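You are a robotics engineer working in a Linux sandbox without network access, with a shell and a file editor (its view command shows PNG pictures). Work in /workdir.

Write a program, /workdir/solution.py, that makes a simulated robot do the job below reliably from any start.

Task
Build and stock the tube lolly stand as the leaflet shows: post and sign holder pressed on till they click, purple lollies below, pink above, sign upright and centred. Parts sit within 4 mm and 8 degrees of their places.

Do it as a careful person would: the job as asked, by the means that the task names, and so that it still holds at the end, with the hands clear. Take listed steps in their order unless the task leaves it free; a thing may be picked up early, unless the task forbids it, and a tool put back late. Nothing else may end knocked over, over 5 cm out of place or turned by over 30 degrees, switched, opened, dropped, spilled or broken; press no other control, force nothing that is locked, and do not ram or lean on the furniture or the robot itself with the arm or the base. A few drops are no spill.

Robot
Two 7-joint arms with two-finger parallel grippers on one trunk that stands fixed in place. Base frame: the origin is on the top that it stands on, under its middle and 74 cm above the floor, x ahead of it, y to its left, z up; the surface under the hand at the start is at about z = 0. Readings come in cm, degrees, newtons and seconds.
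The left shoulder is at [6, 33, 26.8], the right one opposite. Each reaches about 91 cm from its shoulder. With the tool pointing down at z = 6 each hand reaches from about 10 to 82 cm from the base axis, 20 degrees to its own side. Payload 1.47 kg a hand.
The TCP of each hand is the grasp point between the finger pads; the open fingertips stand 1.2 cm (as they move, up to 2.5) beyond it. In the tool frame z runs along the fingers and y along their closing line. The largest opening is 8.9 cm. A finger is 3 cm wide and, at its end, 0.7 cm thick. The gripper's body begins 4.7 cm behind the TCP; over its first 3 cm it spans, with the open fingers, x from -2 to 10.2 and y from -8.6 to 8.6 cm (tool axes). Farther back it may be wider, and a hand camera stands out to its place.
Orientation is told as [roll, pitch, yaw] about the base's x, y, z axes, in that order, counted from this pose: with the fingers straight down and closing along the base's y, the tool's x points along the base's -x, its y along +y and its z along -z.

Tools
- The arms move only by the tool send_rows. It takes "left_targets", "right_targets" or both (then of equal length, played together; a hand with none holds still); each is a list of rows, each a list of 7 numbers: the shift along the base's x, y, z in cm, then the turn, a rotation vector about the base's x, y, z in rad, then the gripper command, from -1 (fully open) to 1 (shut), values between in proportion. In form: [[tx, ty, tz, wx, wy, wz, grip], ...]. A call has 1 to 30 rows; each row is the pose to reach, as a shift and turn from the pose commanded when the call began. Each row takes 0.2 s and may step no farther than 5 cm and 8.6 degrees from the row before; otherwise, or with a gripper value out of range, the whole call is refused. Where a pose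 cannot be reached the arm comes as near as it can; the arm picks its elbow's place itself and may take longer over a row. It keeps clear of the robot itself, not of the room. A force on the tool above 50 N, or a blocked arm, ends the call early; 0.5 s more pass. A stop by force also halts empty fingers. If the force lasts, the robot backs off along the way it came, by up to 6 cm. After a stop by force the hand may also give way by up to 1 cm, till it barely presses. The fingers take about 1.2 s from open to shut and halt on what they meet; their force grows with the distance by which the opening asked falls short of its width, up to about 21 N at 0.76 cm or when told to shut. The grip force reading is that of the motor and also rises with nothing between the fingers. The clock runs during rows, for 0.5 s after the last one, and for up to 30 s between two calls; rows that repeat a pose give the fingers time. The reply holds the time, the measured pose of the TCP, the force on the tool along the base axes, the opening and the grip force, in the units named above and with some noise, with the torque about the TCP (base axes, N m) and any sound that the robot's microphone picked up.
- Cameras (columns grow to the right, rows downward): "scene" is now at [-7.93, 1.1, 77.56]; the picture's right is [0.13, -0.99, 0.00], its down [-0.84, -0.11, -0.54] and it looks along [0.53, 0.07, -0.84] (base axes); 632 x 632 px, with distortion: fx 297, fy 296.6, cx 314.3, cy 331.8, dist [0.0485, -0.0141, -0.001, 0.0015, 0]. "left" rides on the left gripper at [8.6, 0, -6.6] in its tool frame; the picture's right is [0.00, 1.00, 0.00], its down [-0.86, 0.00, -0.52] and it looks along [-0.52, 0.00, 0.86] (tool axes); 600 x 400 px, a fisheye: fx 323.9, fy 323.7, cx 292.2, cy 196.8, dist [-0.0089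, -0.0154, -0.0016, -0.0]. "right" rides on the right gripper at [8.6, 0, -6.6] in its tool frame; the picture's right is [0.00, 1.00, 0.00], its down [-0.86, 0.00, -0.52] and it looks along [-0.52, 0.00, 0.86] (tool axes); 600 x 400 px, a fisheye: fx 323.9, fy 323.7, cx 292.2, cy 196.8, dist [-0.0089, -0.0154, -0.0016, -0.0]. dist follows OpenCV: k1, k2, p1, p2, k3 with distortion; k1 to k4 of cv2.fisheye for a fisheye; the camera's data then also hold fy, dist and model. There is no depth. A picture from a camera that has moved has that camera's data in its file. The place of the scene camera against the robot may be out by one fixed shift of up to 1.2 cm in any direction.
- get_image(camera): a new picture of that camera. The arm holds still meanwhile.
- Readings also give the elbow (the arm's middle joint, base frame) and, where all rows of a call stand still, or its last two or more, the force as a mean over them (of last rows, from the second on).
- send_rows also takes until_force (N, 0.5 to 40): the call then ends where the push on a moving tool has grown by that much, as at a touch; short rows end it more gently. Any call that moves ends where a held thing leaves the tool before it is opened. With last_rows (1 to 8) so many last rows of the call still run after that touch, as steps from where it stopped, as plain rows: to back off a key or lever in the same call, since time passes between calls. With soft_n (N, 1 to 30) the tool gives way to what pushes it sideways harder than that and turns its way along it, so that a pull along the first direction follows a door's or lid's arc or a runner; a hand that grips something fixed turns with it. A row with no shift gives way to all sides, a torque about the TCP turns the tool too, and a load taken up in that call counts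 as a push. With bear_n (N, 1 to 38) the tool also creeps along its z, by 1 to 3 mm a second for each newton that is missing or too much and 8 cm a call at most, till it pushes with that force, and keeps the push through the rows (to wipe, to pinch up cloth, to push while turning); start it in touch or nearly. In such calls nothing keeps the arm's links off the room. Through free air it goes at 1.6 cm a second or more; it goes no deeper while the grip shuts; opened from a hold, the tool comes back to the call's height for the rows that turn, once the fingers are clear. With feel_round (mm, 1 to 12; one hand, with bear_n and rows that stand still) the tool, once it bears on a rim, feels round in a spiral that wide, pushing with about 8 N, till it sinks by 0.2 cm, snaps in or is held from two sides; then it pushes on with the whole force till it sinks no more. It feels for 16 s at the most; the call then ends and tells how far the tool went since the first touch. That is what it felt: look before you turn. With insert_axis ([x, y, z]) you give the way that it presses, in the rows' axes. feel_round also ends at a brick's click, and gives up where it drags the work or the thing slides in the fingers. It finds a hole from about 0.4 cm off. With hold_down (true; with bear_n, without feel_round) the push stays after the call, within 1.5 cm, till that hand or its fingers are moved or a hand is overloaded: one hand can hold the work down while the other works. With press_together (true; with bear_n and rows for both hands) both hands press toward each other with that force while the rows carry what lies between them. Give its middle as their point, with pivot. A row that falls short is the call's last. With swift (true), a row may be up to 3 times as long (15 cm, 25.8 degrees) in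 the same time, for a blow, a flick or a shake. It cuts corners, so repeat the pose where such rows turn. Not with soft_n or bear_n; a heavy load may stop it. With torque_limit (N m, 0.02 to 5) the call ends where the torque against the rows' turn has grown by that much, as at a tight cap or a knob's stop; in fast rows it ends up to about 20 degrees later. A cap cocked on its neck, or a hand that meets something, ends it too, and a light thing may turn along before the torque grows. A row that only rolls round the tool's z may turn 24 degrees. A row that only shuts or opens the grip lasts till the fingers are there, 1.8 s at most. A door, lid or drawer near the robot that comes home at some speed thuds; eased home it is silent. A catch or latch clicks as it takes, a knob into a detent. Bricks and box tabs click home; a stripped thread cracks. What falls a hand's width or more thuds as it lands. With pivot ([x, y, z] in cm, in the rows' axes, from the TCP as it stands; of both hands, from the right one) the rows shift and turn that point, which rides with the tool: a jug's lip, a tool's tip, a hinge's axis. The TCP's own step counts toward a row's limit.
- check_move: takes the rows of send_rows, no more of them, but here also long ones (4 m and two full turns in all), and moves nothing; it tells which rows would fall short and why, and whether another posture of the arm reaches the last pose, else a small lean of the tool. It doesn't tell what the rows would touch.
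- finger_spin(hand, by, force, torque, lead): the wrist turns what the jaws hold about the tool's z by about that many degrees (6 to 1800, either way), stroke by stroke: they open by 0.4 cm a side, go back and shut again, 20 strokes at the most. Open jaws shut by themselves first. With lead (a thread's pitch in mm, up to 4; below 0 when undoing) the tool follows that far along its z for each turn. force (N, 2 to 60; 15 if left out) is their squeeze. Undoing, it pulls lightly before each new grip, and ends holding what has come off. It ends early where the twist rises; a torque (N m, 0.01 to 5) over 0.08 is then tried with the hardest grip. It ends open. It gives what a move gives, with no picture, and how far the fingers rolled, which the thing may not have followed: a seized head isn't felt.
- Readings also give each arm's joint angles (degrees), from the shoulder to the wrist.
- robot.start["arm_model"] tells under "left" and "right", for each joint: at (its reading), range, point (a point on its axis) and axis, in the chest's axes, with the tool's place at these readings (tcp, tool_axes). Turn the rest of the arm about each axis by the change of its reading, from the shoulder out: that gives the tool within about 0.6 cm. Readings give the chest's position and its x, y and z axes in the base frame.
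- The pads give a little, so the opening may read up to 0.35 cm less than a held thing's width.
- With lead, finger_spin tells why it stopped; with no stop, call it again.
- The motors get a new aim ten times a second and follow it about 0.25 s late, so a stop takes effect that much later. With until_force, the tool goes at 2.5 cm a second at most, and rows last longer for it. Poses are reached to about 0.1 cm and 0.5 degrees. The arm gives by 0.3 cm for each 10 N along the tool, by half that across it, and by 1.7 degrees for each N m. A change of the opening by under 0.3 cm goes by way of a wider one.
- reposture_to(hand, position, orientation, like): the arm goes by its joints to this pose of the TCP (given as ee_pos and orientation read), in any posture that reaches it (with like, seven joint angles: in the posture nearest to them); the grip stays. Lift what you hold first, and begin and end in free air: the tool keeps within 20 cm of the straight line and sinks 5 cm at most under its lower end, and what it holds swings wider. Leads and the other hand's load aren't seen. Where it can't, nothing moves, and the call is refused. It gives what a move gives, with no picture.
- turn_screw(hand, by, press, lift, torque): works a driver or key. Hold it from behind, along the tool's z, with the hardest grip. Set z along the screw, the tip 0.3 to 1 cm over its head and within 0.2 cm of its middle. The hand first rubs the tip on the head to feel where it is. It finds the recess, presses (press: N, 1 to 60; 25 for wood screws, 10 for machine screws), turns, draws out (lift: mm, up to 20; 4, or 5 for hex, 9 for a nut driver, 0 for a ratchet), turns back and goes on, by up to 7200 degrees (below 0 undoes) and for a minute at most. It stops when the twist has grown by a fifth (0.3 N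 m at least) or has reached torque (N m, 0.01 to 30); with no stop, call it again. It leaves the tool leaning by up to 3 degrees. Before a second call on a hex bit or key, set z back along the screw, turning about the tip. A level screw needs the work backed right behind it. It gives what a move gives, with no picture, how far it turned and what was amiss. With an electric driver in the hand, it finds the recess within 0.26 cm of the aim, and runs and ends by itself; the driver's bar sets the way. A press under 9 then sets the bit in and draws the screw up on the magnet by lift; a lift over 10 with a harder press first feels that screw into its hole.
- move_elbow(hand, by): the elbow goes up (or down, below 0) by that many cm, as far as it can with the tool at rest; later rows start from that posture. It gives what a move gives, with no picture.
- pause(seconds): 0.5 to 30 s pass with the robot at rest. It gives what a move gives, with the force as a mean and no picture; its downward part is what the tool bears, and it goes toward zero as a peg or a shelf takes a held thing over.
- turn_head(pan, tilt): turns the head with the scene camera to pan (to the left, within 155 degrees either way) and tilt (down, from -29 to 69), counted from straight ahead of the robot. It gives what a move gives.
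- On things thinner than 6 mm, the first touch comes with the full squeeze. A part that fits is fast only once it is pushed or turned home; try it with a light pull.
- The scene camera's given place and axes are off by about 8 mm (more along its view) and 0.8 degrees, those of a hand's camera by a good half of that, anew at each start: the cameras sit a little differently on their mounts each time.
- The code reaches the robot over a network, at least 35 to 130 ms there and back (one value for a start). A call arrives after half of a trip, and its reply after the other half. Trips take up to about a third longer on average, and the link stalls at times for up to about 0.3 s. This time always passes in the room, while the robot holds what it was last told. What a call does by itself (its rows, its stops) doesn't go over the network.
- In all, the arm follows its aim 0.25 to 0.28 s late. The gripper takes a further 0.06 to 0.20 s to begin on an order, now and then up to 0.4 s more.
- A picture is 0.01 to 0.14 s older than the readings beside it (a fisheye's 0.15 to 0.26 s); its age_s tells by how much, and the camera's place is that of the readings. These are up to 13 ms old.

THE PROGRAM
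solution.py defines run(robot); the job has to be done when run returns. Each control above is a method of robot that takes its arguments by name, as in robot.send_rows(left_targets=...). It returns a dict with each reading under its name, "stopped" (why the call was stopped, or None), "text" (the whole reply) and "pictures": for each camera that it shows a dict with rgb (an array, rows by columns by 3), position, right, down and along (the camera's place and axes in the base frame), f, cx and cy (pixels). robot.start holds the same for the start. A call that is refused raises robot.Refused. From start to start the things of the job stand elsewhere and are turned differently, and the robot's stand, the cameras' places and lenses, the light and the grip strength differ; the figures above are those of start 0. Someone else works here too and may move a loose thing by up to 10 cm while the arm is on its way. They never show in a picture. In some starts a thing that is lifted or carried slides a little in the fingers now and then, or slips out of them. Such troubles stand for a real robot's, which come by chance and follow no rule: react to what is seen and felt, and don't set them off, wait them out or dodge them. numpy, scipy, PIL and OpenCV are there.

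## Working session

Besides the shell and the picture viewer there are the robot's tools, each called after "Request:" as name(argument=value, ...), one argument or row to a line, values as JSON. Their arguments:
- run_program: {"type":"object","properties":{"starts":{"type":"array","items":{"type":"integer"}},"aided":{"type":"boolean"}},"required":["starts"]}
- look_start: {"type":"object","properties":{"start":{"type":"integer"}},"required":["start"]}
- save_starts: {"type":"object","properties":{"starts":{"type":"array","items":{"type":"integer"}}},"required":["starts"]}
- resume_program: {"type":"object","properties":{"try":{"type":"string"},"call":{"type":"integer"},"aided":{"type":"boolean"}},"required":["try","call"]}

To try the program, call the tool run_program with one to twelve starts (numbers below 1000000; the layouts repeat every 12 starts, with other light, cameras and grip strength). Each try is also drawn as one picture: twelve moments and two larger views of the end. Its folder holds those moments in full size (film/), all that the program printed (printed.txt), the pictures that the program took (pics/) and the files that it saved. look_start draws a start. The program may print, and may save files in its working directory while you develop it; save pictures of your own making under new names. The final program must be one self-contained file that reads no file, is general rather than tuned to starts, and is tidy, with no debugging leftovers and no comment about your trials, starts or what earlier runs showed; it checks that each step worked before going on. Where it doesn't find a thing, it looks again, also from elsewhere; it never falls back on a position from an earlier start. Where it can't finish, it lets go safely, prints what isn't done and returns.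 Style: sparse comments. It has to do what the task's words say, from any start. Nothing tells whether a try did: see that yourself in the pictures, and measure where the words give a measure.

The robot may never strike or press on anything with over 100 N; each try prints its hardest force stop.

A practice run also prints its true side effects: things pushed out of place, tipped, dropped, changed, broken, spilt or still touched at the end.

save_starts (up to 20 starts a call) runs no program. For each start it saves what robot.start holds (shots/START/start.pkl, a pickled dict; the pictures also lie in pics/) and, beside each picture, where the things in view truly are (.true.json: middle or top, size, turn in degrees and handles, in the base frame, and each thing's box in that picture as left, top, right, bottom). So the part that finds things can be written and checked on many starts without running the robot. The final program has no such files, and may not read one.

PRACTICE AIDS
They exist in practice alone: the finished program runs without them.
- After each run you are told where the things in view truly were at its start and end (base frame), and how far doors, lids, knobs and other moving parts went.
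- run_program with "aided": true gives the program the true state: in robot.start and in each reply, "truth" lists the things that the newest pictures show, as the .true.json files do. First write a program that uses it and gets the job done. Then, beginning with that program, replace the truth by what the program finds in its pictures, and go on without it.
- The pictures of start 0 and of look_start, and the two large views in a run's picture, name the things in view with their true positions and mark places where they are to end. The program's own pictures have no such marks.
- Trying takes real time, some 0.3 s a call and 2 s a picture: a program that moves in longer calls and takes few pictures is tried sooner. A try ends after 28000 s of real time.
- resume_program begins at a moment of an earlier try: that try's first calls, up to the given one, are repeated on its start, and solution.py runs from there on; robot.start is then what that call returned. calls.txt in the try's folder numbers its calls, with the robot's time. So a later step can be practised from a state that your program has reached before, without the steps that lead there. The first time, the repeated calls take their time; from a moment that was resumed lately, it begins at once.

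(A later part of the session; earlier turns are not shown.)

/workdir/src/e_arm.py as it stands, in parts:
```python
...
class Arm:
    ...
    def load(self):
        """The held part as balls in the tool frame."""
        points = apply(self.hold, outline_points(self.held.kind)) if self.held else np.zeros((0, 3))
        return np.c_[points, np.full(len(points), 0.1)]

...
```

Request:
run_program(
  starts=[0,3,1,9],
  aided=true,
)

```text
start 0: the program ran to its end; ended at 1150 s after 543 calls; force stops 0; side effects: none; picture: runs/013_start0/film.png
truly, at the start (base frame, cm): weighted stand foot middle [36.8, -4.1, 1.9], turned 82.0 degrees; upper tier middle [35.0, 17.2, 1.2], turned 46.0 degrees; stand sign middle [20.5, -8.8, 5.1], turned -68.0 degrees; purple tube lolly middle [30.7, 51.3, 4.0], turned -66.0 degrees; purple tube lolly middle [48.6, 39.6, 4.0], turned -71.0 degrees; purple tube lolly middle [22.3, 19.3, 4.0], turned 115.0 degrees; purple tube lolly middle [46.8, 28.1, 4.0], turned 18.0 degrees; pink tube lolly middle [14.6, -18.0, 4.0], turned 124.0 degrees; pink tube lolly middle [31.0, -16.5, 4.0], turned 3.0 degrees; pink tube lolly middle [20.2, -16.9, 4.0], turned 93.0 degrees; pink tube lolly middle [37.7, -36.1, 4.0], turned -101.0 degrees; stand post middle [19.4, 11.4, 8.2], turned -108.0 degrees; sign holder middle [3.4, 17.2, 3.9], turned -92.0 degrees; leaflet middle [59.6, 10.8, 13.3], turned -90.0 degrees; grape lolly tray middle [33.0, 39.0, 1.1], turned -90.0 degrees; strawberry lolly tray middle [33.0, -25.0, 1.1], turned -90.0 degrees
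truly, at the end (base frame, cm): weighted stand foot middle [36.8, -4.1, 1.9], turned 82.0 degrees; upper tier middle [35.0, 17.2, 1.2], turned 46.0 degrees; stand sign middle [20.5, -8.8, 5.1], turned -68.0 degrees; purple tube lolly middle [37.7, 2.4, 5.8], turned -134.0 degrees; purple tube lolly middle [48.9, 4.9, 1.1], turned -1.0 degrees; purple tube lolly middle [43.3, -5.1, 5.8], turned 47.0 degrees; purple tube lolly middle [30.2, -3.2, 5.8], turned 25.0 degrees; pink tube lolly middle [14.6, -18.0, 4.0], turned 124.0 degrees; pink tube lolly middle [31.0, -16.5, 4.0], turned 3.0 degrees; pink tube lolly middle [20.2, -16.9, 4.0], turned 93.0 degrees; pink tube lolly middle [37.7, -36.1, 4.0], turned -101.0 degrees; stand post middle [19.4, 11.4, 8.2], turned -108.0 degrees; sign holder middle [3.4, 17.2, 3.9], turned -92.0 degrees; grape lolly tray middle [33.0, 39.0, 1.1], turned -90.0 degrees; strawberry lolly tray middle [33.0, -25.0, 1.1], turned -90.0 degrees; leaflet middle [59.6, 10.8, 13.3], turned -90.0 degrees
Looking again, as the purple slipped out of the fingers.
Looking again, as the left arm did not get to its posture: stopped (left hand): the held thing left the tool; the commanded pose is now the measured one.
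Looking again, as no way was found to grasp the purple part.
Looking again, as no way was found to grasp the purple part.
Looking again, as no way was found to grasp the purple part.
Looking again, as no way was found to grasp the purple part.
Looking again, as no way was found to grasp the purple part.
Looking again, as no way was found to grasp the purple part.
Looking again, as no way was found to grasp the purple part.
Looking again, as no way was found to grasp the purple part.
Looking again, as no way was found to grasp the purple part.
Looking again, as no way was found to grasp the purple part.
Looking again, as no way was found to grasp the purple part.
Looking again, as no way was found to grasp the purple part.
Not done: purple, post, tier, holder, pink, pink, pink, pink, sign
calls 544, real 1224 s, cpu 313 s

start 3: the program ran to its end; ended at 1047 s after 600 calls; force stops 0; side effects: none; picture: runs/013_start3/film.png
truly, at the start (base frame, cm): weighted stand foot middle [36.8, 5.2, 1.9], turned -97.0 degrees; upper tier middle [17.4, 23.2, 1.2], turned 96.0 degrees; stand sign middle [16.3, -14.7, 5.1], turned -63.0 degrees; purple tube lolly middle [54.4, 40.1, 4.0], turned -158.0 degrees; purple tube lolly middle [15.2, 13.3, 4.0], turned 74.0 degrees; purple tube lolly middle [31.8, 32.3, 4.4], turned -62.0 degrees; purple tube lolly middle [33.8, 19.6, 4.0], turned 64.0 degrees; pink tube lolly middle [50.0, -23.4, 4.0], turned 96.0 degrees; pink tube lolly middle [45.5, -28.9, 4.0], turned -65.0 degrees; pink tube lolly middle [37.4, -10.2, 4.0], turned 164.0 degrees; pink tube lolly middle [33.7, -16.1, 4.0], turned -132.0 degrees; stand post middle [21.8, 6.5, 8.2], turned -91.0 degrees; sign holder middle [14.3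, -4.8, 3.9], turned 36.0 degrees; grape lolly tray middle [37.3, 30.8, 1.1], turned -89.0 degrees; leaflet middle [59.2, 3.6, 13.3], turned -94.0 degrees; parts block middle [21.8, 3.0, 1.3], turned -91.0 degrees
truly, at the end (base frame, cm): weighted stand foot middle [36.8, 5.2, 1.9], turned -97.0 degrees; upper tier middle [36.8, 5.2, 13.8], turned 83.0 degrees; stand sign middle [16.3, -14.7, 5.1], turned -63.0 degrees; purple tube lolly middle [36.0, -1.3, 5.8], turned 90.0 degrees; purple tube lolly middle [30.3, 6.0, 5.8], turned 112.0 degrees; purple tube lolly middle [43.3, 4.4, 5.8], turned -99.0 degrees; purple tube lolly middle [37.6, 11.8, 5.8], turned 117.0 degrees; pink tube lolly middle [34.3, 8.5, 17.0], turned 152.0 degrees; pink tube lolly middle [39.3, 1.9, 17.0], turned -134.0 degrees; pink tube lolly middle [40.1, 7.8, 17.0], turned -130.0 degrees; pink tube lolly middle [33.6, 2.7, 17.0], turned -152.0 degrees; stand post middle [36.8, 5.2, 9.4], turned -97.0 degrees; sign holder middle [36.8, 5.2, 19.0], turned 84.0 degrees; strawberry lolly tray middle [33.0, -30.0, 1.1], turned -90.0 degrees; leaflet middle [59.2, 3.6, 13.3], turned -94.0 degrees; grape lolly tray middle [37.3, 30.8, 1.1], turned -89.0 degrees
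Looking again, as reposture_to was refused: it found no way there; nothing moved.
Looking again, as reposture_to was refused: it found no way there; nothing moved.
Looking again, as reposture_to was refused: it found no way there; nothing moved.
Looking again, as no pink part was found.
RuntimeError: call limit
calls 601, real 1071 s, cpu 179 s

start 1: the program ran to its end; ended at 1192 s after 600 calls; force stops 0; side effects: none; picture: runs/013_start1/film.png
truly, at the start (base frame, cm): weighted stand foot middle [35.8, 6.4, 1.9], turned -90.0 degrees; upper tier middle [34.1, 23.3, 1.2], turned -98.0 degrees; stand sign middle [29.3, -8.8, 5.1], turned -123.0 degrees; purple tube lolly middle [19.4, 18.9, 4.0], turned 9.0 degrees; purple tube lolly middle [38.9, 50.4, 4.0], turned 110.0 degrees; purple tube lolly middle [13.8, 43.5, 4.0], turned 22.0 degrees; purple tube lolly middle [6.8, 12.1, 4.0], turned 19.0 degrees; pink tube lolly middle [48.2, -19.1, 4.0], turned -57.0 degrees; pink tube lolly middle [35.5, -33.9, 4.4], turned 132.0 degrees; pink tube lolly middle [29.3, -22.8, 4.4], turned -167.0 degrees; pink tube lolly middle [26.5, -16.5, 4.0], turned -11.0 degrees; stand post middle [20.3, 10.2, 8.2], turned -83.0 degrees; sign holder middle [23.6, -4.0, 0.8], turned 176.0 degrees; leaflet middle [57.8, 14.1, 13.3], turned -91.0 degrees; grape lolly tray middle [33.0, 39.0, 1.1], turned -90.0 degrees; sign rest middle [29.3, -8.9, 1.0], turned -123.0 degrees
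truly, at the end (base frame, cm): weighted stand foot middle [35.8, 6.4, 1.9], turned -90.0 degrees; upper tier middle [35.8, 6.4, 13.8], turned 89.0 degrees; stand sign middle [29.3, -8.8, 5.1], turned -123.0 degrees; purple tube lolly middle [35.7, -0.2, 5.8], turned -21.0 degrees; purple tube lolly middle [35.8, 13.1, 5.8], turned 19.0 degrees; purple tube lolly middle [42.4, 6.3, 5.8], turned -101.0 degrees; purple tube lolly middle [29.1, 6.5, 5.8], turned 34.0 degrees; pink tube lolly middle [48.2, -19.1, 4.0], turned -57.0 degrees; pink tube lolly middle [35.5, -33.9, 4.4], turned 132.0 degrees; pink tube lolly middle [29.3, -22.8, 4.4], turned -167.0 degrees; pink tube lolly middle [26.5, -16.5, 4.0], turned -11.0 degrees; stand post middle [35.8, 6.4, 9.4], turned -90.0 degrees; sign holder middle [23.6, -4.0, 0.8], turned 176.0 degrees; grape lolly tray middle [33.0, 39.0, 1.1], turned -90.0 degrees; strawberry lolly tray middle [33.6, -29.0, 1.1], turned -102.0 degrees; baffle plate middle [20.0, 78.0, 0.8], turned -90.0 degrees
Looking again, as no way was found to grasp the holder part.
Looking again, as no way was found to grasp the holder part.
Looking again, as no way was found to grasp the holder part.
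Looking again, as no way was found to grasp the holder part.
Looking again, as no way was found to grasp the holder part.
Looking again, as no way was found to grasp the holder part.
Looking again, as no way was found to grasp the holder part.
Looking again, as no way was found to grasp the holder part.
Looking again, as no way was found to grasp the holder part.
Looking again, as no way was found to grasp the holder part.
Looking again, as no way was found to grasp the holder part.
Looking again, as no way was found to grasp the holder part.
RuntimeError: call limit
calls 601, real 1267 s, cpu 291 s

start 9: the program ran to its end; ended at 1209 s after 600 calls; force stops 0; side effects: none; picture: runs/013_start9/film.png
truly, at the start (base frame, cm): weighted stand foot middle [33.6, 3.1, 1.9], turned -90.0 degrees; upper tier middle [15.6, 17.6, 1.2], turned -59.0 degrees; stand sign middle [16.0, -13.9, 5.1], turned -76.0 degrees; purple tube lolly middle [28.2, 44.9, 4.0], turned 146.0 degrees; purple tube lolly middle [16.4, 36.4, 4.0], turned -135.0 degrees; purple tube lolly middle [8.1, 43.8, 4.0], turned 160.0 degrees; purple tube lolly middle [27.0, 22.1, 4.0], turned -43.0 degrees; pink tube lolly middle [20.1, -4.1, 4.0], turned -31.0 degrees; pink tube lolly middle [24.1, -17.3, 4.0], turned 42.0 degrees; pink tube lolly middle [4.7, -15.8, 4.0], turned -3.0 degrees; pink tube lolly middle [29.2, -33.9, 4.4], turned 150.0 degrees; stand post middle [13.0, 4.2, 8.2], turned -90.0 degrees; sign holder middle [29.4, -15.7, 3.9], turned 163.0 degrees; leaflet middle [55.6, -1.6, 13.3], turned -89.0 degrees; grape lolly tray middle [28.0, 34.0, 1.1], turned -90.0 degrees; strawberry lolly tray middle [34.5, -34.0, 1.1], turned -120.0 degrees
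truly, at the end (base frame, cm): weighted stand foot middle [33.6, 3.1, 1.9], turned -90.0 degrees; upper tier middle [33.6, 3.1, 13.8], turned -92.0 degrees; stand sign middle [16.0, -13.9, 5.1], turned -76.0 degrees; purple tube lolly middle [33.7, 9.6, 5.8], turned 11.0 degrees; purple tube lolly middle [40.3, 3.0, 5.8], turned 135.0 degrees; purple tube lolly middle [33.7, -3.6, 5.8], turned 85.0 degrees; purple tube lolly middle [27.1, 3.0, 5.8], turned -73.0 degrees; pink tube lolly middle [36.4, 0.0, 17.0], turned 41.0 degrees; pink tube lolly middle [30.8, 6.1, 17.0], turned 159.0 degrees; pink tube lolly middle [4.7, -15.8, 4.0], turned -3.0 degrees; pink tube lolly middle [30.6, 0.3, 17.0], turned -179.0 degrees; stand post middle [33.6, 3.1, 9.4], turned -90.0 degrees; sign holder middle [33.6, 3.1, 19.0], turned -90.0 degrees; leaflet middle [55.6, -1.6, 13.3], turned -89.0 degrees; strawberry lolly tray middle [34.5, -34.0, 1.1], turned -120.0 degrees; grape lolly tray middle [28.0, 34.0, 1.1], turned -90.0 degrees
Looking again, as there is no free way for the right arm.
Looking again, as there is no free way for the right arm.
Looking again, as no tier part was found.
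Looking again, as no tier part was found.
RuntimeError: call limit
calls 601, real 1248 s, cpu 313 s
```

```bash
cd /workdir; cut -c1-150 runs/013_start0/dev.txt | head -120
```

```text
  73 STOCK 13 views; edges -51.5 66.5 [array([ 0.19,  0.04, -0.58, -0.23,  0.64,  0.28]), array([ 0.41, -0.03,  0.17, -0.4 ,  0.06,  0.32])]
  73       missing [] empty 12
  73 PICK purple left [48.68 39.58  0.  ] lean 0 cost 0.1 pitch 0
  78    hover err[0.09 0.02 0.   0.   0.  ] sup [0.92] n 60
  81    picked True w 2.15
  83   [reposture_to ['heard: thud']]
  83   ! place the purple slipped out of the fingers
  84   [reposture_to ['stopped (left hand): the held thing left the tool; the commanded pose is now the measured one']]
 114 STOCK 13 views; edges -51.5 66.5 
 114       purple  [49.02  8.97  0.88] lean 88 err[ 0.03  0.07 -0.11  0.   -1.71]
 114       missing [] empty 12
 114 PICK purple left [30.77 51.31  0.  ] lean 0 cost 0.1 pitch 0
 119    hover err[0.07 0.05 0.   0.   0.  ] sup [0.92] n 60
 122    picked True w 2.14
 128    base err[0.05 0.03 0.   0.01 0.  ] sup [0.69 0.7 ] n1030 moved 0.02
 128    hold err[0.08 0.03 0.01 0.   1.37] sup [0.83 0.73] n99 tip moved [-0.14 -0.08 -0.02] swing -1.3
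 133    push True off [-0.03  0.01  0.01] F [0.1 0.2 0.7]
 137    placed True seat err[ 0.04 -0.01  0.    0.    0.  ] sup [0.83 0.64] n169
 137 PICK purple left [46.81 28.12  0.  ] lean 0 cost 0.6 pitch 0
 143    hover err[0.05 0.03 0.   0.   0.  ] sup [0.93] n 60
 146    picked True w 2.12
 152    base err[ 0.04  0.02  0.   -0.03  0.  ] sup [0.71 0.65] n844 moved 0.01
 152    hold err[-0.    0.04 -0.09  0.   -0.71] sup [0.74 0.18] n63 tip moved [-0.12 -0.02  0.07] swing -0.5
 157    push False off [0.03 0.05 1.05] F [ 0.3  0.4 -0.2]
 160    base err[ 0.03  0.02  0.   -0.04  0.  ] sup [0.68 0.66] n837 moved 0.01
 160    hold err[-0.04  0.11 -0.11  0.   -0.53] sup [0.76 0.27] n79 tip moved [-0.02  0.    0.05] swing 0.1
 165    push False off [0.01 0.01 0.97] F [-0.3  0.   0.1]
 168    base err[ 0.03  0.01  0.   -0.01  0.  ] sup [0.68 0.66] n838 moved 0.01
 168    hold err[ 0.01  0.07 -0.13  0.    0.25] sup [0.71 0.38] n76 tip moved [ 0.02 -0.   -0.02] swing 0.1
 172    push False off [ 0.11 -0.17  1.28] F [-0.9  0.7  0.6]
 175    base err[ 0.03  0.02  0.   -0.    0.  ] sup [0.69 0.66] n842 moved 0.01
 175    hold err[-0.04  0.11 -0.1   0.    0.4 ] sup [0.73 0.35] n82 tip moved [-0.01  0.    0.01] swing -0.2
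 179    push True off [-0.13  0.08 -0.12] F [ 0.5 -0.6  0.3]
 183    placed True seat err[0.06 0.   0.   0.   0.  ] sup [0.87 0.78] n166
 183 PICK purple left [22.36 19.3   0.  ] lean 0 cost 2.4 pitch 15
 191    hover err[ 0.09 -0.01  0.    0.    0.  ] sup [0.93] n 57
 194    picked True w 2.11
 200    base err[ 0.08 -0.01  0.    0.04  0.  ] sup [0.67 0.68] n933 moved 0.05
 200    hold err[-0.02  0.11 -0.09  0.    0.48] sup [0.75 0.76] n115 tip moved [-0.18 -0.08  0.14] swing -0.5
 205    push False off [-0.02  0.03  1.1 ] F [0.1 0.7 0.1]
 208    base err[ 0.09 -0.03  0.   -0.01  0.  ] sup [0.67 0.67] n905 moved 0.02
 208    hold err[ 0.    0.09 -0.11  0.   -0.77] sup [0.77 0.74] n115 tip moved [ 0.01 -0.    0.02] swing 0.0
 213    push False off [ 0.04 -0.03  1.2 ] F [-1.8 -0.4  0.5]
 216    base err[ 0.09  0.    0.   -0.    0.  ] sup [0.67 0.69] n907 moved 0.03
 216    hold err[ 0.02  0.13 -0.05  0.   -0.41] sup [0.76 0.84] n116 tip moved [-0.   -0.02 -0.  ] swing 0.1
 221    push False off [ 0.2  -0.22  1.31] F [-0.4 -0.2  1.1]
 224    base err[ 0.05 -0.01  0.   -0.05  0.  ] sup [0.66 0.66] n904 moved 0.03
 224    hold err[-0.02  0.07 -0.06  0.    0.41] sup [0.76 0.79] n108 tip moved [-0.03  0.05 -0.05] swing -0.2
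 228    push True off [-0.13  0.08 -0.06] F [-0.1  0.   1.4]
 232    placed True seat err[0.12 0.05 0.   0.   0.  ] sup [0.8  0.84] n178
 263 STOCK 13 views; edges -51.5 66.5 
 263       purple  [48.9   8.98  0.91] lean 89 err[-0.02  0.08 -0.1   0.   -1.27]
 263       missing [] empty 9
 291 STOCK 13 views; edges -51.5 66.5 
 291       purple  [48.92  8.97  0.95] lean 89 err[ 0.    0.07 -0.09  0.   -0.94]
 291       missing [] empty 9
 319 STOCK 13 views; edges -51.5 66.5 
 319       purple  [48.98  8.96  0.9 ] lean 89 err[ 0.02  0.06 -0.09  0.   -1.46]
 319       missing [] empty 9
 347 STOCK 13 views; edges -51.5 66.5 
 347       purple  [48.95  8.94  0.78] lean 87 err[ 0.    0.05 -0.14  0.   -2.54]
 347       missing [] empty 9
 375 STOCK 13 views; edges -51.5 66.5 
 375       purple  [48.94  8.96  0.88] lean 88 err[ 0.01  0.07 -0.1   0.   -1.69]
 375       missing [] empty 9
 403 STOCK 13 views; edges -51.5 66.5 
 403       purple  [48.91  8.98  0.87] lean 88 err[-0.01  0.08 -0.12  0.   -1.64]
 403       missing [] empty 9
 431 STOCK 13 views; edges -51.5 66.5 
 431       purple  [48.95  8.97  0.87] lean 89 err[ 0.01  0.07 -0.12  0.   -1.5 ]
 431       missing [] empty 9
 459 STOCK 13 views; edges -51.5 66.5 
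 459       purple  [48.92  8.96  0.84] lean 88 err[-0.02  0.06 -0.1   0.   -2.26]
 459       missing [] empty 9
 487 STOCK 13 views; edges -51.5 66.5 
 487       purple  [48.94  8.94  0.8 ] lean 87 err[-0.    0.04 -0.12  0.   -2.63]
 487       missing [] empty 9
 515 STOCK 13 views; edges -51.5 66.5 
 515       purple  [48.95  8.96  0.88] lean 88 err[-0.    0.07 -0.09  0.   -1.84]
 515       missing [] empty 9
 543 STOCK 13 views; edges -51.5 66.5 
 543       purple  [48.95  8.94  0.75] lean 87 err[ 0.    0.04 -0.15  0.   -2.83]
 543       missing [] empty 9
```

```bash
cd /workdir && for s in 3 9; do echo "== $s"; grep -v "   base err" runs/013_start$s/dev.txt | sed 's/  */ /g' | cut -c1-140; done
```

```text
== 3
 72 STOCK 13 views; edges -57.5 61.5 [array([-0.38, -0.16, -0.05, -0.16, 0.37, -0.05]), array([-0.34, -0.22, 0.64, -0.29, -0.16, 0.12])]
 72 holder [14.27 -4.82 0. ] lean 0 err[-0.03 -0.02 0. -7.19 0. ]
 72 missing [] empty 12
 72 PICK purple left [33.8 19.57 0. ] lean 0 cost 0.2 pitch 0
 79 hover err[ 0.07 -0.01 0. 0. 0. ] sup [0.73] n 89
 82 picked True w 2.11
 88 hold err[-0.1 -0.01 -0.04 0. 0.76] sup [0.87 0. ] n60 tip moved [-0.14 0.07 0.06] swing -0.8
 93 push False off [ 0.05 -0.02 1.17] F [ 0. -0.7 -0.3]
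 96 hold err[-0.05 -0.05 -0.09 0. -0.69] sup [0.84 0.24] n79 tip moved [ 0.04 -0.02 0. ] swing 0.2
 101 push False off [-0.04 -0.2 1.28] F [0.3 0. 0.3]
 104 hold err[-0.08 0.04 -0.04 0. -0.76] sup [0.88 0.35] n82 tip moved [-0.01 0.02 -0.03] swing -0.2
 109 push False off [ 0.17 -0.1 1.34] F [-0.1 0.3 -0.3]
 112 hold err[-0.1 -0.01 -0.08 0. -0.74] sup [0.87 0.27] n83 tip moved [-0.06 0. 0.06] swing -0.0
 117 push True off [-0.16 0.06 -0.09] F [ 0.1 -0.2 0.2]
 121 placed True seat err[-0.03 -0.04 0. 0. 0. ] sup [0.88 0.6 ] n163
 121 PICK purple left [54.34 40.07 0. ] lean 0 cost 0.5 pitch 0
 127 hover err[-0.03 0.05 0. 0. 0. ] sup [0.92] n 89
 130 picked True w 2.15
 137 hold err[ 0.06 -0.09 0.08 0. 0.96] sup [0.83 0.91] n130 tip moved [-0.04 0.03 -0.08] swing -0.9
 142 push True off [ 0.07 -0.07 0.09] F [ 0.6 -0.6 -0.3]
 146 placed True seat err[ 0.01 -0.01 0. 0. 0. ] sup [0.82 0.86] n186
 146 PICK purple left [31.74 32.21 0.4 ] lean 0 cost 0.7 pitch 0
 154 hover err[ 0.01 -0.05 -0. 0. 0. ] sup [0.9] n 89
 157 picked True w 2.12
 163 hold err[-0.06 0.01 -0.03 0. 0.95] sup [0.95 0.11] n102 tip moved [-0.19 0.06 0.05] swing -1.0
 168 push False off [-0.02 0.09 1.06] F [-1. 0. 0.1]
 171 hold err[-0.04 0.05 -0.08 0. 0.29] sup [0.94 0.48] n109 tip moved [ 0. -0.03 0. ] swing -0.4
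 176 push False off [ 0.07 -0.02 1.17] F [0.3 0.1 0.6]
 179 hold err[-0.06 0.02 -0.05 0. -0.65] sup [0.92 0.6 ] n110 tip moved [-0. 0. -0.] swing -0.2
 181 push False off [ 0.09 -0.09 1.25] F [-0.3 0.8 -0.3]
 184 hold err[-0.05 0.01 -0.08 0. 0.37] sup [0.92 0.38] n109 tip moved [-0.04 0.02 0.02] swing -0.0
 189 push True off [-0.17 0.06 -0.05] F [1. 0.3 0.3]
 193 placed True seat err[ 0.01 -0.06 0. 0. 0. ] sup [0.83 0.87] n175
 193 PICK purple right [15.2 13.28 0. ] lean 0 cost 2.4 pitch 0
 201 hover err[ 0. -0.04 0. 0. 0. ] sup [0.9] n 89
 204 picked True w 2.17
 210 hold err[-0.02 -0.01 0.07 0. 0.26] sup [0.72 0.87] n76 tip moved [-0.03 0.03 -0.08] swing -1.4
 213 push True off [0.1 0.02 0.08] F [ 0.4 -0.3 1.8]
 217 placed True seat err[-0.02 -0.05 0. 0. 0. ] sup [0.82 0.77] n176
 217 PICK post left [21.79 6.49 0.8 ] lean 0 cost 0.2 pitch 0
 228 hover err[ 0.03 0. -0.05 -0.17 0. ] sup [0.56 0.55 0.59] n 432
 231 picked True w 0.84
 239 hold err[ 0.03 -0.01 0.1 0.4 0.09] sup [0.54 0.61] n178 tip moved [ 0.09 0.04 -0.17] swing 0.2
 244 push False off [ 0.04 -0.05 1.65] F [ 0. 0. -1.1]
 247 hold err[-0.02 -0.03 -0.29 0.37 0.89] sup [0.49 0.51] n179 tip moved [ 0.07 -0.02 0.47] swing 0.7
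 250 hold err[-0.03 -0.04 -0.41 -0.11 0.66] sup [0.53 0.41] n196 tip moved [0.22 0.01 0.12] swing 1.6
 255 [send_rows ['heard: snap']]
 255 push True off [ 0.06 0.08 -0.44] F [0.7 2.5 1.3]
 257 placed True seat err[-0. -0.05 -2.75 -0.08 -1. ] sup [0.34 0.1 ] n184
 257 PICK tier left [17.4 23.24 0. ] lean 0 cost 4.9 pitch 30
 267 hover err[0.04 0.02 0. 0.24 0. ] sup [0.75] n 593
 270 picked True w 1.98
 276 hold err[-0.05 -0.01 0.01 -0.09 0.24] sup [0.54 0.54] n858 tip moved [ 0.03 0.01 -0.04] swing 0.4
 279 push False off [ 0.06 -0.03 3.9 ] F [-0.8 0.8 -0.1]
 282 hold err[-0.01 0.01 0.03 0.35 0.32] sup [0.55 0.57] n843 tip moved [ 0.02 -0. 0.03] swing -0.1
 286 push True off [0.01 0.01 0.02] F [-0.5 0. -0.2]
 290 placed True seat err[ 0.01 0.02 -0. 0.15 0. ] sup [0.71 0.58] n899
 290 PICK holder left [14.27 -4.82 0. ] lean 0 cost 1.4 pitch 0
 296 hover err[-0.07 -0.02 0. -0.1 0. ] sup [0.56] n 147
 299 picked True w 1.43
 306 hold err[ 0.05 -0.07 0.09 -0.73 0.38] sup [0.53 0.48] n230 tip moved [-0.03 -0. -0.04] swing -0.0
 311 push False off [-0. -0.08 1.08] F [ 0.2 0. -0.1]
 314 hold err[ 0.04 -0.01 0.03 -0.25 0.45] sup [0.55 0.49] n230 tip moved [ 0.07 0. -0. ] swing 1.4
 320 [send_rows ['heard: snap']]
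 320 push True off [ 0.16 -0.18 0.05] F [-0.3 0.2 0.3]
 322 placed True seat err[ 0.12 -0.03 -2.54 0.08 -1. ] sup [0.54 0.49] n229
 322 PICK pink right [ 33.56 -16.03 0. ] lean 0 cost 1.1 pitch 0
 332 hover err[-0.07 -0. 0. 0. 0. ] sup [0.9] n 89
 335 picked True w 2.17
 341 hold err[-0.21 -0.11 -0.11 0. 1.4 ] sup [0.83 0. ] n39 tip moved [-0.43 0.06 0.12] swing -2.7
 347 hold err[ 0.01 -0.05 0.03 0. -2.33] sup [0.61 0.58] n38 tip moved [ 0.29 0.02 -0.14] swing 0.6
 353 hold err[ 0.06 -0.11 -0.03 0. -1.29] sup [0.32 0.65] n55 tip moved [ 0.05 0.02 -0.02] swing 0.9
 355 push False off [0.14 0. 1.16] F [-0.5 -0.4 -0.4]
 358 hold err[-0.04 -0.08 -0.06 0. -0.55] sup [0.42 0.5 ] n62 tip moved [-0.03 0.03 0.09] swing 0.1
 363 push True off [-0.01 0.04 -0.08] F [-0.6 0.3 -1.1]
 367 placed True seat err[-0.04 -0.06 0. 0. 0. ] sup [0.7 0.77] n115
 367 PICK pink right [ 45.45 -28.96 0. ] lean 0 cost 1.5 pitch 0
 375 hover err[-0.03 -0.03 0. 0. 0. ] sup [0.91] n 89
 378 picked True w 2.17
 384 hold err[ 0. -0.07 0.02 0. -0.13] sup [0.78 0.52] n99 tip moved [-0.01 0.08 -0.09] swing -0.9
 387 push True off [ 0.07 -0.01 0.04] F [-0.2 1.1 0.6]
 391 placed True seat err[-0.04 0.01 0. 0. -1. ] sup [0.73 0.73] n176
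 391 PICK pink right [ 37.31 -10.12 0. ] lean 0 cost 2.3 pitch 0
 400 hover err[0.01 0.02 0. 0. 0. ] sup [0.87] n 89
 403 picked True w 2.13
 409 hold err[-0.11 -0.11 -0.2 0. 0.62] sup [0.93 0.02] n102 tip moved [-0.21 0.06 0.14] swing -0.5
 411 push True off [-0.11 0.09 -0.16] F [0. 0.7 1.8]
 415 placed True seat err[ 0.03 -0.07 0. 0. 0. ] sup [0.76 0.8 ] n177
 415 PICK pink right [ 49.91 -23.34 0. ] lean 0 cost 2.5 pitch 0
 423 hover err[-0.05 0.06 0. 0. 0. ] sup [0.83] n 91
 426 picked True w 2.13
 433 hold err[-0.02 -0. -0.09 0. -0.58] sup [0.63 0.5 ] n49 tip moved [0.01 0.02 0.08] swing 0.6
 438 push True off [ 0.08 0.18 -0.09] F [-0.7 -0.1 0.7]
 442 placed True seat err[-0.06 -0.03 0. 0. 0. ] sup [0.71 0.76] n117
 442 PICK sign left [ 16.1 -14.72 0.6 ] lean 0 cost 2.1 pitch 0
 451 [refused reposture_to: it found no way there; nothing moved]
 451 ! pick reposture_to was refused: it found no way there; nothing moved
 488 STOCK 13 views; edges -57.5 61.5 
 488 missing [] empty 1
 488 PICK sign left [ 16.19 -14.72 0.6 ] lean 0 cost 2.1 pitch 0
 493 [refused reposture_to: it found no way there; nothing moved]
 493 ! pick reposture_to was refused: it found no way there; nothing moved
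 530 STOCK 13 views; edges -57.5 61.5 
 530 missing [] empty 1
 530 PICK sign left [ 16.2 -14.7 0.6] lean 0 cost 2.1 pitch 0
 535 [refused reposture_to: it found no way there; nothing moved]
 535 ! pick reposture_to was refused: it found no way there; nothing moved
 572 STOCK 13 views; edges -57.5 61.5 
 572 tier seated [36.82 5.35 12.6 ] lean 0 err[ 0.02 0.15 -0. 4.64 0. ]
 572 pink seated [34.18 8.76 13. ] lean 0 err[-0.12 0.26 0. 0. 0. ]
 572 missing ['pink'] empty 2
 600 Traceback (most recent call last):
 File "solution.py", line 1655, in run
 try: _run(REC)
 ~~~~^^^^^
 File "solution.py", line 1576, in run
 job.work()
 ~~~~~~~~^^
 File "solution.py", line 1273, in work
 self.take_stock(self.survey())
 ~~~~~~~~~~~^^
 File "solution.py", line 1291, in survey
 if any(arm.try_travel(viewpoint(spot, y, pitch, distance), 1.0) for y in (yaw + swing, yaw)):
 ~~~^^^^^^^^^^^^^^^^^^^^^^^^^^^^^^^^^^^^^^^^^^^^^^^^^^^^^^^^^^^^^^^^^^^^^^^^^^^^^^^^^^^^^^
 File "solution.py", line 1291, in <genexpr>
 if any(arm.try_travel(viewpoint(spot, y, pitch, distance), 1.0) for y in (yaw + swing, yaw)):
 ~~~~~~~~~~~~~~^^^^^^^^^^^^^^^^^^^^^^^^^^^^^^^^^^^^^^^^^^
 File "solution.py", line 1100, in try_travel
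 self.hop(q)
 ~~~~~~~~^^^
 File "solution.py", line 1044, in hop
 reply = self.link.call("reposture_to", hand=self.hand, position=pose[:3, 3].tolist(),
 orientation=angles.tolist(), like=stop.tolist())
 File "solution.py", line 910, in call
 reply = getattr(self.robot, name)(**arguments)
 File "solution.py", line 1599, in call
 if len(s.log)>_LIMIT: raise RuntimeError('call limit')
 ^^^^^^^^^^^^^^^^^^^^^^^^^^^^^^^^
RuntimeError: call limit

== 9
 73 STOCK 13 views; edges -57.5 62.0 [array([ 0.02, -0.38, 0.77, -0.4 , 0.76, 0.09]), array([-0.71, -0.04, -0.42, -0.12, -0.32, 0.09])]
 73 post [12.88 4.17 0.8 ] lean 0 err[-0.12 -0.03 -0.05 -7.28 0. ]
 73 missing [] empty 12
 73 PICK purple left [28.18 44.9 0. ] lean 0 cost 0.7 pitch 0
 79 hover err[-0. 0.04 0. 0. 0. ] sup [0.78] n 91
 82 picked True w 2.17
 89 hold err[-0.14 0.11 -0.1 0. 0.94] sup [0.82 0. ] n62 tip moved [-0.16 0.07 0.13] swing -0.9
 92 push False off [ 0.11 -0.03 1.18] F [-0.4 0.1 0.7]
 95 hold err[-0.1 0.05 -0.09 0. -0.87] sup [0.85 0.14] n74 tip moved [ 0.02 -0.04 -0.01] swing -0.1
 100 push False off [-0.07 -0.06 1.1 ] F [0. 0.1 0.7]
 103 hold err[-0.15 0.03 -0.13 0. -0.82] sup [0.85 0.16] n74 tip moved [-0.01 0.01 0. ] swing 0.0
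 105 push False off [ 0.06 -0.14 1.25] F [-0.3 -0.3 0. ]
 108 hold err[-0.09 0.06 -0.08 0. 0.47] sup [0.85 0.13] n73 tip moved [-0.04 -0.02 0.03] swing -0.2
 113 push False off [-0.11 0.06 1. ] F [ 1.7 1.2 -0.3]
 116 hold err[-0.1 0.07 -0.14 0. -0.81] sup [0.86 0.12] n72 tip moved [ 0.01 0.03 -0.02] swing 0.0
 119 push False off [-0.08 -0.21 1.27] F [-0.1 0.4 0.4]
 122 hold err[-0.13 0.06 -0.15 0. -0.63] sup [0.87 0.12] n81 tip moved [ 0.02 -0. -0. ] swing 0.0
 127 push False off [0.07 0.11 1.12] F [-0.4 -0.9 -0.1]
 130 hold err[-0.14 0.05 -0.17 0. -0.92] sup [0.89 0.14] n69 tip moved [-0.02 -0.04 0.02] swing 0.1
 133 push False off [ 0.34 -0.29 1.24] F [0.3 0. 0.7]
 136 hold err[-0.1 0.04 -0.13 0. -0.94] sup [0.87 0.13] n81 tip moved [-0.03 0.05 0. ] swing -0.2
 141 push False off [-0.32 0.18 1.08] F [-0.7 -0.5 -0.2]
 142 placed False err[-0.76 0.52 -0.09 0. -0.53] sup [0.8 0.16] n83
 149 hold err[-0.19 0.1 -0.15 0. -0.16] sup [0.76 0. ] n31 tip moved [-0.08 -0.03 0.01] swing -0.5
 154 push True off [ 0.02 -0.03 -0.16] F [ 0. 0.1 -0.1]
 158 placed True err[-0.02 -0.05 0. 0. 0. ] sup [0.91 0.91] n133
 158 PICK purple left [35.28 17.85 0. ] lean 0 cost 0.0 pitch 0
 165 hover err[-0.01 -0.07 0. 0. 0. ] sup [0.91] n 91
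 168 picked True w 2.16
 175 hold err[-0.1 0.07 -0.13 0. 0.67] sup [0.87 0. ] n59 tip moved [-0.22 -0. 0.17] swing -0.8
 180 push False off [-0. -0.01 1.09] F [-0.1 0.2 0. ]
 183 hold err[-0.15 0.08 -0.12 0. -0.44] sup [0.83 0.09] n78 tip moved [ 0.02 0.04 -0.01] swing -0.1
 185 push True off [-0.04 0. -0.16] F [0.2 0.2 1. ]
 189 placed True seat err[-0.05 0.01 0. 0. 0. ] sup [0.88 0.8 ] n167
 189 PICK purple left [26.88 22.02 0. ] lean 0 cost 0.9 pitch 0
 197 hover err[-0.07 -0.04 0. 0. 0. ] sup [0.89] n 91
 200 picked True w 2.13
 208 hold err[-0.02 0.02 0.07 0. 0.14] sup [0.7 0.87] n92 tip moved [-0.07 0.12 -0.02] swing -1.0
 212 push False off [ 0.03 -0.01 1.11] F [-0.6 -0.7 0.7]
 215 hold err[-0.04 -0.04 0.03 0. -0.33] sup [0.8 0.89] n101 tip moved [-0. -0.03 0.06] swing 0.1
 218 push True off [ 0.03 -0.04 -0.03] F [-0.9 0.7 -0.4]
 222 placed True seat err[-0.06 0.04 0. 0. 0. ] sup [0.84 0.83] n176
 222 PICK purple left [16.28 36.38 0. ] lean 0 cost 3.1 pitch 30
 230 hover err[0.02 0.03 0. 0. 0. ] sup [0.91] n 87
 233 picked True w 2.16
 241 hold err[-0.08 0.07 -0.04 0. 1.62] sup [0.68 0. ] n67 tip moved [-0.17 0.03 0.15] swing -1.5
 246 push False off [-0.12 -0.09 1.32] F [-0.5 -0.9 -0.4]
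 249 hold err[-0.03 0.09 -0.03 0. -0.72] sup [0.65 0.29] n87 tip moved [ 0. -0.03 0.02] swing 0.1
 251 push True off [ 0.06 0.08 -0.04] F [0.2 1.6 0.5]
 255 placed True seat err[-0.02 -0.15 0. 0. 0. ] sup [0.7 0.67] n164
 255 PICK purple left [ 8.03 43.74 0. ] lean 0 cost 4.2 pitch 30
 267 hover err[ 0.08 -0.01 0. 0. 0. ] sup [0.94] n 87
 270 picked True w 2.18
 278 hold err[-0.11 0. -0.01 0. 1.01] sup [0.66 0.77] n122 tip moved [-0.2 0.01 0.17] swing -1.2
 280 push True off [-0.06 0.08 -0.03] F [-0.5 0.3 0.5]
 284 placed True seat err[-0.08 -0. 0. 0. 0. ] sup [0.73 0.75] n182
 284 PICK post left [12.88 4.17 0.8 ] lean 0 cost 0.2 pitch 0
 295 hover err[-0.08 -0.06 -0.05 0.42 0. ] sup [0.56 0.52 0.47] n 411
 298 picked True w 0.85
 304 hold err[ 0. -0.05 0.08 0.4 1.06] sup [0.57 0.65] n184 tip moved [-0.02 0.08 -0.05] swing -0.9
 309 push False off [ 0.03 -0.01 1.51] F [ 0.4 -0.1 -0.8]
 312 hold err[-0.02 -0.04 -0.11 0.4 -0.59] sup [0.58 0.57] n179 tip moved [-0.11 -0. 0.22] swing -0.0
 315 push False off [-0. 0.08 1.37] F [-0.6 0.5 -0.7]
 318 hold err[-0.04 -0.04 -0.52 -0.13 -0.16] sup [0.54 0.55] n200 tip moved [0.16 0.04 0.38] swing 0.9
 323 hold err[-0. -0.09 -0.55 -0.32 0.16] sup [0.54 0.49] n200 tip moved [-0. -0.03 0.05] swing 0.0
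 325 [send_rows ['heard: snap']]
 325 push True off [ 0. 0. -0.57] F [-0.9 2.6 1.5]
 327 placed True seat err[-0.03 0.11 -2.95 -0.11 0. ] sup [0.44 0.14] n192
 327 PICK tier left [15.53 17.6 0. ] lean 0 cost 3.8 pitch 15
 337 hover err[-0.05 0.02 0. 0.02 0. ] sup [0.73] n 579
 340 picked True w 1.97
 346 hold err[-0.07 -0.03 0.04 -0.14 0.19] sup [0.6 0.64] n920 tip moved [ 0.08 0.06 -0.05] swing -0.0
 351 push True off [ 0.05 -0.05 0.04] F [0.6 0.6 0.7]
 355 placed True seat err[-0.1 -0.06 -0. -0.2 0. ] sup [0.7 0.61] n920
 355 PICK holder right [ 29.29 -15.78 0. ] lean 0 cost 1.0 pitch 0
 363 hover err[-0.54 -0.13 0. 3.5 0. ] sup [0.28] n 140
 366 picked True w 1.2
 372 hold err[-0.03 -0.08 -0.07 -0.01 -0.32] sup [0.2 0.48] n209 tip moved [ 0.46 -0.09 0.08] swing 0.7
 376 hold err[-0.02 -0.06 -0.1 -0.03 0.39] sup [0.26 0.5 ] n221 tip moved [-0.01 -0.01 0.03] swing -1.4
 381 [send_rows ['heard: snap']]
 381 push True off [-0.02 0.04 -0.05] F [ 0.1 -0.2 0.7]
 383 placed True seat err[-0.03 -0.16 -2.24 -0.21 -1. ] sup [0.27 0.53] n220
 383 PICK pink left [19.93 -4.07 0. ] lean 0 cost 1.4 pitch 0
 395 hover err[-0.01 -0.08 0. 0. 0. ] sup [0.89] n 89
 398 picked True w 2.17
 404 hold err[-0.07 -0. 0.05 0. 0.85] sup [0.82 0.72] n105 tip moved [-0.09 0.06 -0.01] swing -1.1
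 409 push True off [-0. 0.02 0. ] F [-0.8 0.3 0.4]
 413 placed True seat err[-0.01 -0.04 0. 0. 0. ] sup [0.87 0.83] n184
 413 PICK pink right [ 29.07 -33.93 0.4 ] lean 0 cost 2.1 pitch 0
 421 hover err[-0.06 -0.03 -0. 0. 0. ] sup [0.73] n 62
 424 picked True w 2.14
 430 hold err[-0.19 -0.13 -0.15 0. 2.77] sup [0.92 0. ] n36 tip moved [-0.4 0.02 0.08] swing -3.1
 433 hold err[-0.05 -0.1 -0.08 0. -1.98] sup [0.74 0.48] n36 tip moved [ 0.23 0.05 -0.03] swing 0.9
 435 push False off [0.04 0.07 1.25] F [-0.7 -0.9 0.1]
 438 hold err[-0.04 -0.06 -0.09 0. 1.14] sup [0.7 0.45] n41 tip moved [0.27 0.03 0.02] swing 3.2
 442 push True off [ 0. 0.04 -0.09] F [-0.2 -0.6 0.4]
 446 placed True seat err[-0.05 -0.03 0. 0. -1. ] sup [0.8 0.7] n103
 446 PICK pink right [ 24.01 -17.25 0. ] lean 0 cost 2.5 pitch 15
 454 hover err[0.02 0.03 0. 0. 0. ] sup [0.9] n 86
 457 picked True w 2.14
 463 hold err[-0.11 0.05 -0.01 0. 1.1 ] sup [0.87 0.46] n100 tip moved [-0.03 -0.03 -0.03] swing -1.3
 468 push True off [ 0. -0.06 0.06] F [-0.6 -0.4 0.6]
 472 placed True seat err[-0.04 0. 0. 0. 0. ] sup [0.53 0.42] n15
 472 PICK pink right [ 4.57 -15.78 0. ] lean 0 cost 4.2 pitch 30
 474 ! pick there is no free way for the right arm
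 510 STOCK 13 views; edges -57.5 62.0 
 510 pink seated [30.72 5.83 13. ] lean 0 err[-0.08 -0.27 0. 0. 0. ]
 510 missing [] empty 2
 510 PICK pink right [ 4.69 -15.78 0. ] lean 0 cost 4.2 pitch 30
 511 ! pick there is no free way for the right arm
 546 STOCK 13 views; edges -57.5 62.0 
 546 holder [ 17.05 -19.11 2.22] lean 91 err[-17.47 -18.42 -16.88 -88.98 91.48]
 546 missing ['tier', 'pink'] empty 7
 582 STOCK 13 views; edges -57.5 62.0 
 582 tray [ 34.22 -34.23 0. ] lean 0 err[-0.28 -0.23 0. -0.22 0. ]
 582 holder [ 17.05 -19.14 2.1 ] lean 93 err[-17.58 -18.49 -17.08 -90. 92.6 ]
 582 missing ['tier', 'pink'] empty 7
 600 Traceback (most recent call last):
 File "solution.py", line 1655, in run
 try: _run(REC)
 ~~~~^^^^^
 File "solution.py", line 1576, in run
 job.work()
 ~~~~~~~~^^
 File "solution.py", line 1273, in work
 self.take_stock(self.survey())
 ~~~~~~~~~~~^^
 File "solution.py", line 1292, in survey
 views.append(arm.look())
 ~~~~~~~~^^
 File "solution.py", line 1116, in look
 picture = self.link.call("get_image", camera=self.hand)["pictures"][self.hand]
 ~~~~~~~~~~~~~~^^^^^^^^^^^^^^^^^^^^^^^^^^^^^^^
 File "solution.py", line 910, in call
 reply = getattr(self.robot, name)(**arguments)
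 File "solution.py", line 1599, in call
 if len(s.log)>_LIMIT: raise RuntimeError('call limit')
 ^^^^^^^^^^^^^^^^^^^^^^^^^^^^^^^^
RuntimeError: call limit
```

```bash
cd /workdir && for s in 3 9; do echo "== $s"; awk '$1>290' runs/013_start$s/dev.txt | grep "   base err" | sed 's/  */ /g' | cut -c1-100; done; grep -v "   base err" runs/013_start1/dev.txt | sed 's/  */ /g' | cut -c1-120 | grep -E "push|PICK|holder" | head -40; python3 - <<'E'
import pickle,numpy as np
log=pickle.load(open('/workdir/runs/013_start3/log.pkl','rb'))
for i in range(446,452):
    n,k,r=log[i];print(i,n,{a:np.round(b,1).tolist() for a,b in k.items() if a in('position','orientation','like')},r if isinstance(r,str) else (r['left_ee_pos'],r['left_joint angles'],r['right_ee_pos']))
E
```

```text
== 3
 306 base err[ 0.03 0.06 -0. 0.01 0. ] sup [0.66 0.57] n896 moved 0.04
 314 base err[ 0.02 0.07 -0. 0.08 0. ] sup [0.66 0.57] n888 moved 0.01
 341 base err[-0. 0.01 -0. 0.16 0. ] sup [0.55 0.47] n637 moved 0.06
 347 base err[ 0. 0.01 -0. 0.26 0. ] sup [0.58 0.46] n776 moved 0.00
 353 base err[-0.01 0. -0. 0.15 0. ] sup [0.57 0.47] n765 moved 0.02
 358 base err[-0.08 0.01 -0. -0.32 0. ] sup [0.58 0.47] n773 moved 0.04
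 384 base err[-0.02 0.03 -0. 0.62 0. ] sup [0.54 0.52] n694 moved 0.05
 409 base err[-0.03 -0.01 -0. 0.31 -1. ] sup [0.35 0.44] n638 moved 0.04
 433 base err[ 0.02 0.05 -0. 1.37 0. ] sup [0.33 0.42] n507 moved 0.07
== 9
 304 base err[-0.04 -0.09 0. -0.07 0. ] sup [0.7 0.62] n634 moved 0.04
 312 base err[-0.02 -0.09 0. 0.07 0. ] sup [0.72 0.59] n610 moved 0.01
 318 base err[-0.02 -0.09 0. 0.02 0. ] sup [0.72 0.61] n623 moved 0.00
 323 base err[-0.03 -0.09 0. -0.11 0. ] sup [0.69 0.62] n624 moved 0.01
 346 base err[-0.02 -0.08 0. -0.23 0. ] sup [0.6 0.51] n412 moved 0.01
 372 base err[-0.14 -0.04 -0. -0.2 0. ] sup [0.56 0.61] n849 moved 0.04
 376 base err[-0.13 -0.06 -0. -0.21 0. ] sup [0.61 0.6 ] n831 moved 0.02
 404 base err[-0.12 -0.03 -0. -0.18 0. ] sup [0.7 0.62] n668 moved 0.03
 430 base err[-0.06 -0.01 -0. 0.22 0. ] sup [0.51 0.5 ] n634 moved 0.05
 433 base err[-0.05 -0.02 -0. 0.38 0. ] sup [0.47 0.46] n625 moved 0.02
 438 base err[-0.14 0.01 -0. -0.09 0. ] sup [0.49 0.48] n635 moved 0.03
 463 base err[-0.04 0.03 -0. -0.18 -1. ] sup [0.33 0.44] n500 moved 0.02
 73 holder [23.96 -0.02 0.84] lean 92 err[ 0.1 0.09 -0.06 0.23 -0.44]
 73 PICK purple left [38.96 50.34 0. ] lean 0 cost 0.1 pitch 0
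 91 push True off [-0.07 -0.01 0.04] F [-0.2 -0.5 0.9]
 95 PICK purple left [ 6.92 12.06 0. ] lean 0 cost 1.7 pitch 15
 114 push False off [-0.03 0.1 1.02] F [-0.1 -0.6 0. ]
 119 push False off [-0.06 0. 1.07] F [-0.2 0.9 1.4]
 126 push False off [0.09 0.01 1.23] F [0.1 0.2 0.5]
 133 push True off [-0.12 0.09 -0.08] F [ 0.8 -0.2 -0.5]
 136 PICK purple left [13.87 43.44 0. ] lean 0 cost 2.5 pitch 30
 165 push False off [-0.01 0.1 1.03] F [-0.5 1.2 0.3]
 171 push False off [0.03 0.01 1.2 ] F [-0.3 0.2 0.8]
 179 push False off [ 0.15 -0.19 1.27] F [0. 0.6 1.6]
 184 push True off [-0.08 0.17 -0.16] F [0.3 0.8 0.6]
 188 PICK purple left [19.52 18.9 0. ] lean 0 cost 3.0 pitch 30
 206 push True off [-0.04 -0.07 0.01] F [-0.3 0. -0.7]
 210 PICK post left [20.43 10.17 0.8 ] lean 0 cost 0.2 pitch 0
 232 push False off [-0.05 0.07 1.48] F [ 0.2 -0.8 -2.3]
 237 push False off [-0.06 0.05 1.55] F [-0.9 0. 0.1]
 245 push False off [-0.03 -0.26 1.69] F [0.5 0.3 0.6]
 251 push True off [-0.04 0.08 -0.07] F [ 0.7 -1.3 -2.5]
 253 PICK tier left [34.15 23.32 0. ] lean 0 cost 2.3 pitch 0
 277 push True off [ 0. 0.03 -0.04] F [0.2 0.5 0.1]
 316 holder [23.91 -0.02 0.78] lean 91 err[ 0.09 0.09 -0.08 0.76 -1.11]
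 344 holder [23.95 -0.04 0.86] lean 92 err[ 0.09 0.07 -0.05 0.25 -0.46]
 372 holder [23.93 -0.03 0.78] lean 91 err[ 0.08 0.08 -0.11 0.35 -0.68]
 400 holder [23.92 -0.04 0.8 ] lean 91 err[ 0.09 0.07 -0.09 0.53 -0.76]
 428 holder [23.93 -0.03 0.81] lean 91 err[ 0.09 0.08 -0.09 0.5 -0.56]
 456 holder [23.91 -0.02 0.77] lean 91 err[ 0.08 0.09 -0.12 0.61 -0.68]
 484 holder [23.95 -0.02 0.84] lean 91 err[ 0.09 0.09 -0.06 0.27 -0.51]
 512 holder [23.95 -0.04 0.84] lean 91 err[ 0.11 0.07 -0.04 0.49 -0.9 ]
 540 holder [23.94 -0.01 0.82] lean 92 err[ 0.08 0.09 -0.09 0.31 -0.33]
 568 holder [23.96 -0.05 0.85] lean 91 err[ 0.11 0.06 -0.03 0.33 -0.76]
 596 holder [23.95 -0.04 0.79] lean 91 err[ 0.09 0.07 -0.1 0.13 -0.7 ]
446 send_rows {} ([40.67, 19.44, 28.38], [5.8, -14.3, 1.2, 123.9, 23.5, 81.6, 61.0], [41.0, -32.94, 39.98])
447 send_rows {} ([40.48, 19.47, 32.5], [5.6, -15.2, 0.9, 118.2, 23.1, 87.7, 63.2], [41.0, -32.94, 39.98])
448 reposture_to {'position': [21.4, -12.0, 26.2], 'orientation': [0.0, 0.0, 117.2], 'like': [71.1, -0.1, 0.0, 111.3, -0.0, 68.8, 8.2]} ([21.42, -12.06, 26.24], [62.3, 0.2, 8.8, 110.9, -0.1, 69.1, 7.9], [40.99, -32.95, 39.97])
449 send_rows {} ([21.24, -11.72, 18.33], [61.7, 3.3, 9.5, 120.7, -0.6, 56.0, 9.1], [41.0, -32.94, 39.98])Traceback (most recent call last):
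  File "<stdin>", line 4, in <module>
KeyError: 'left_ee_pos'
```

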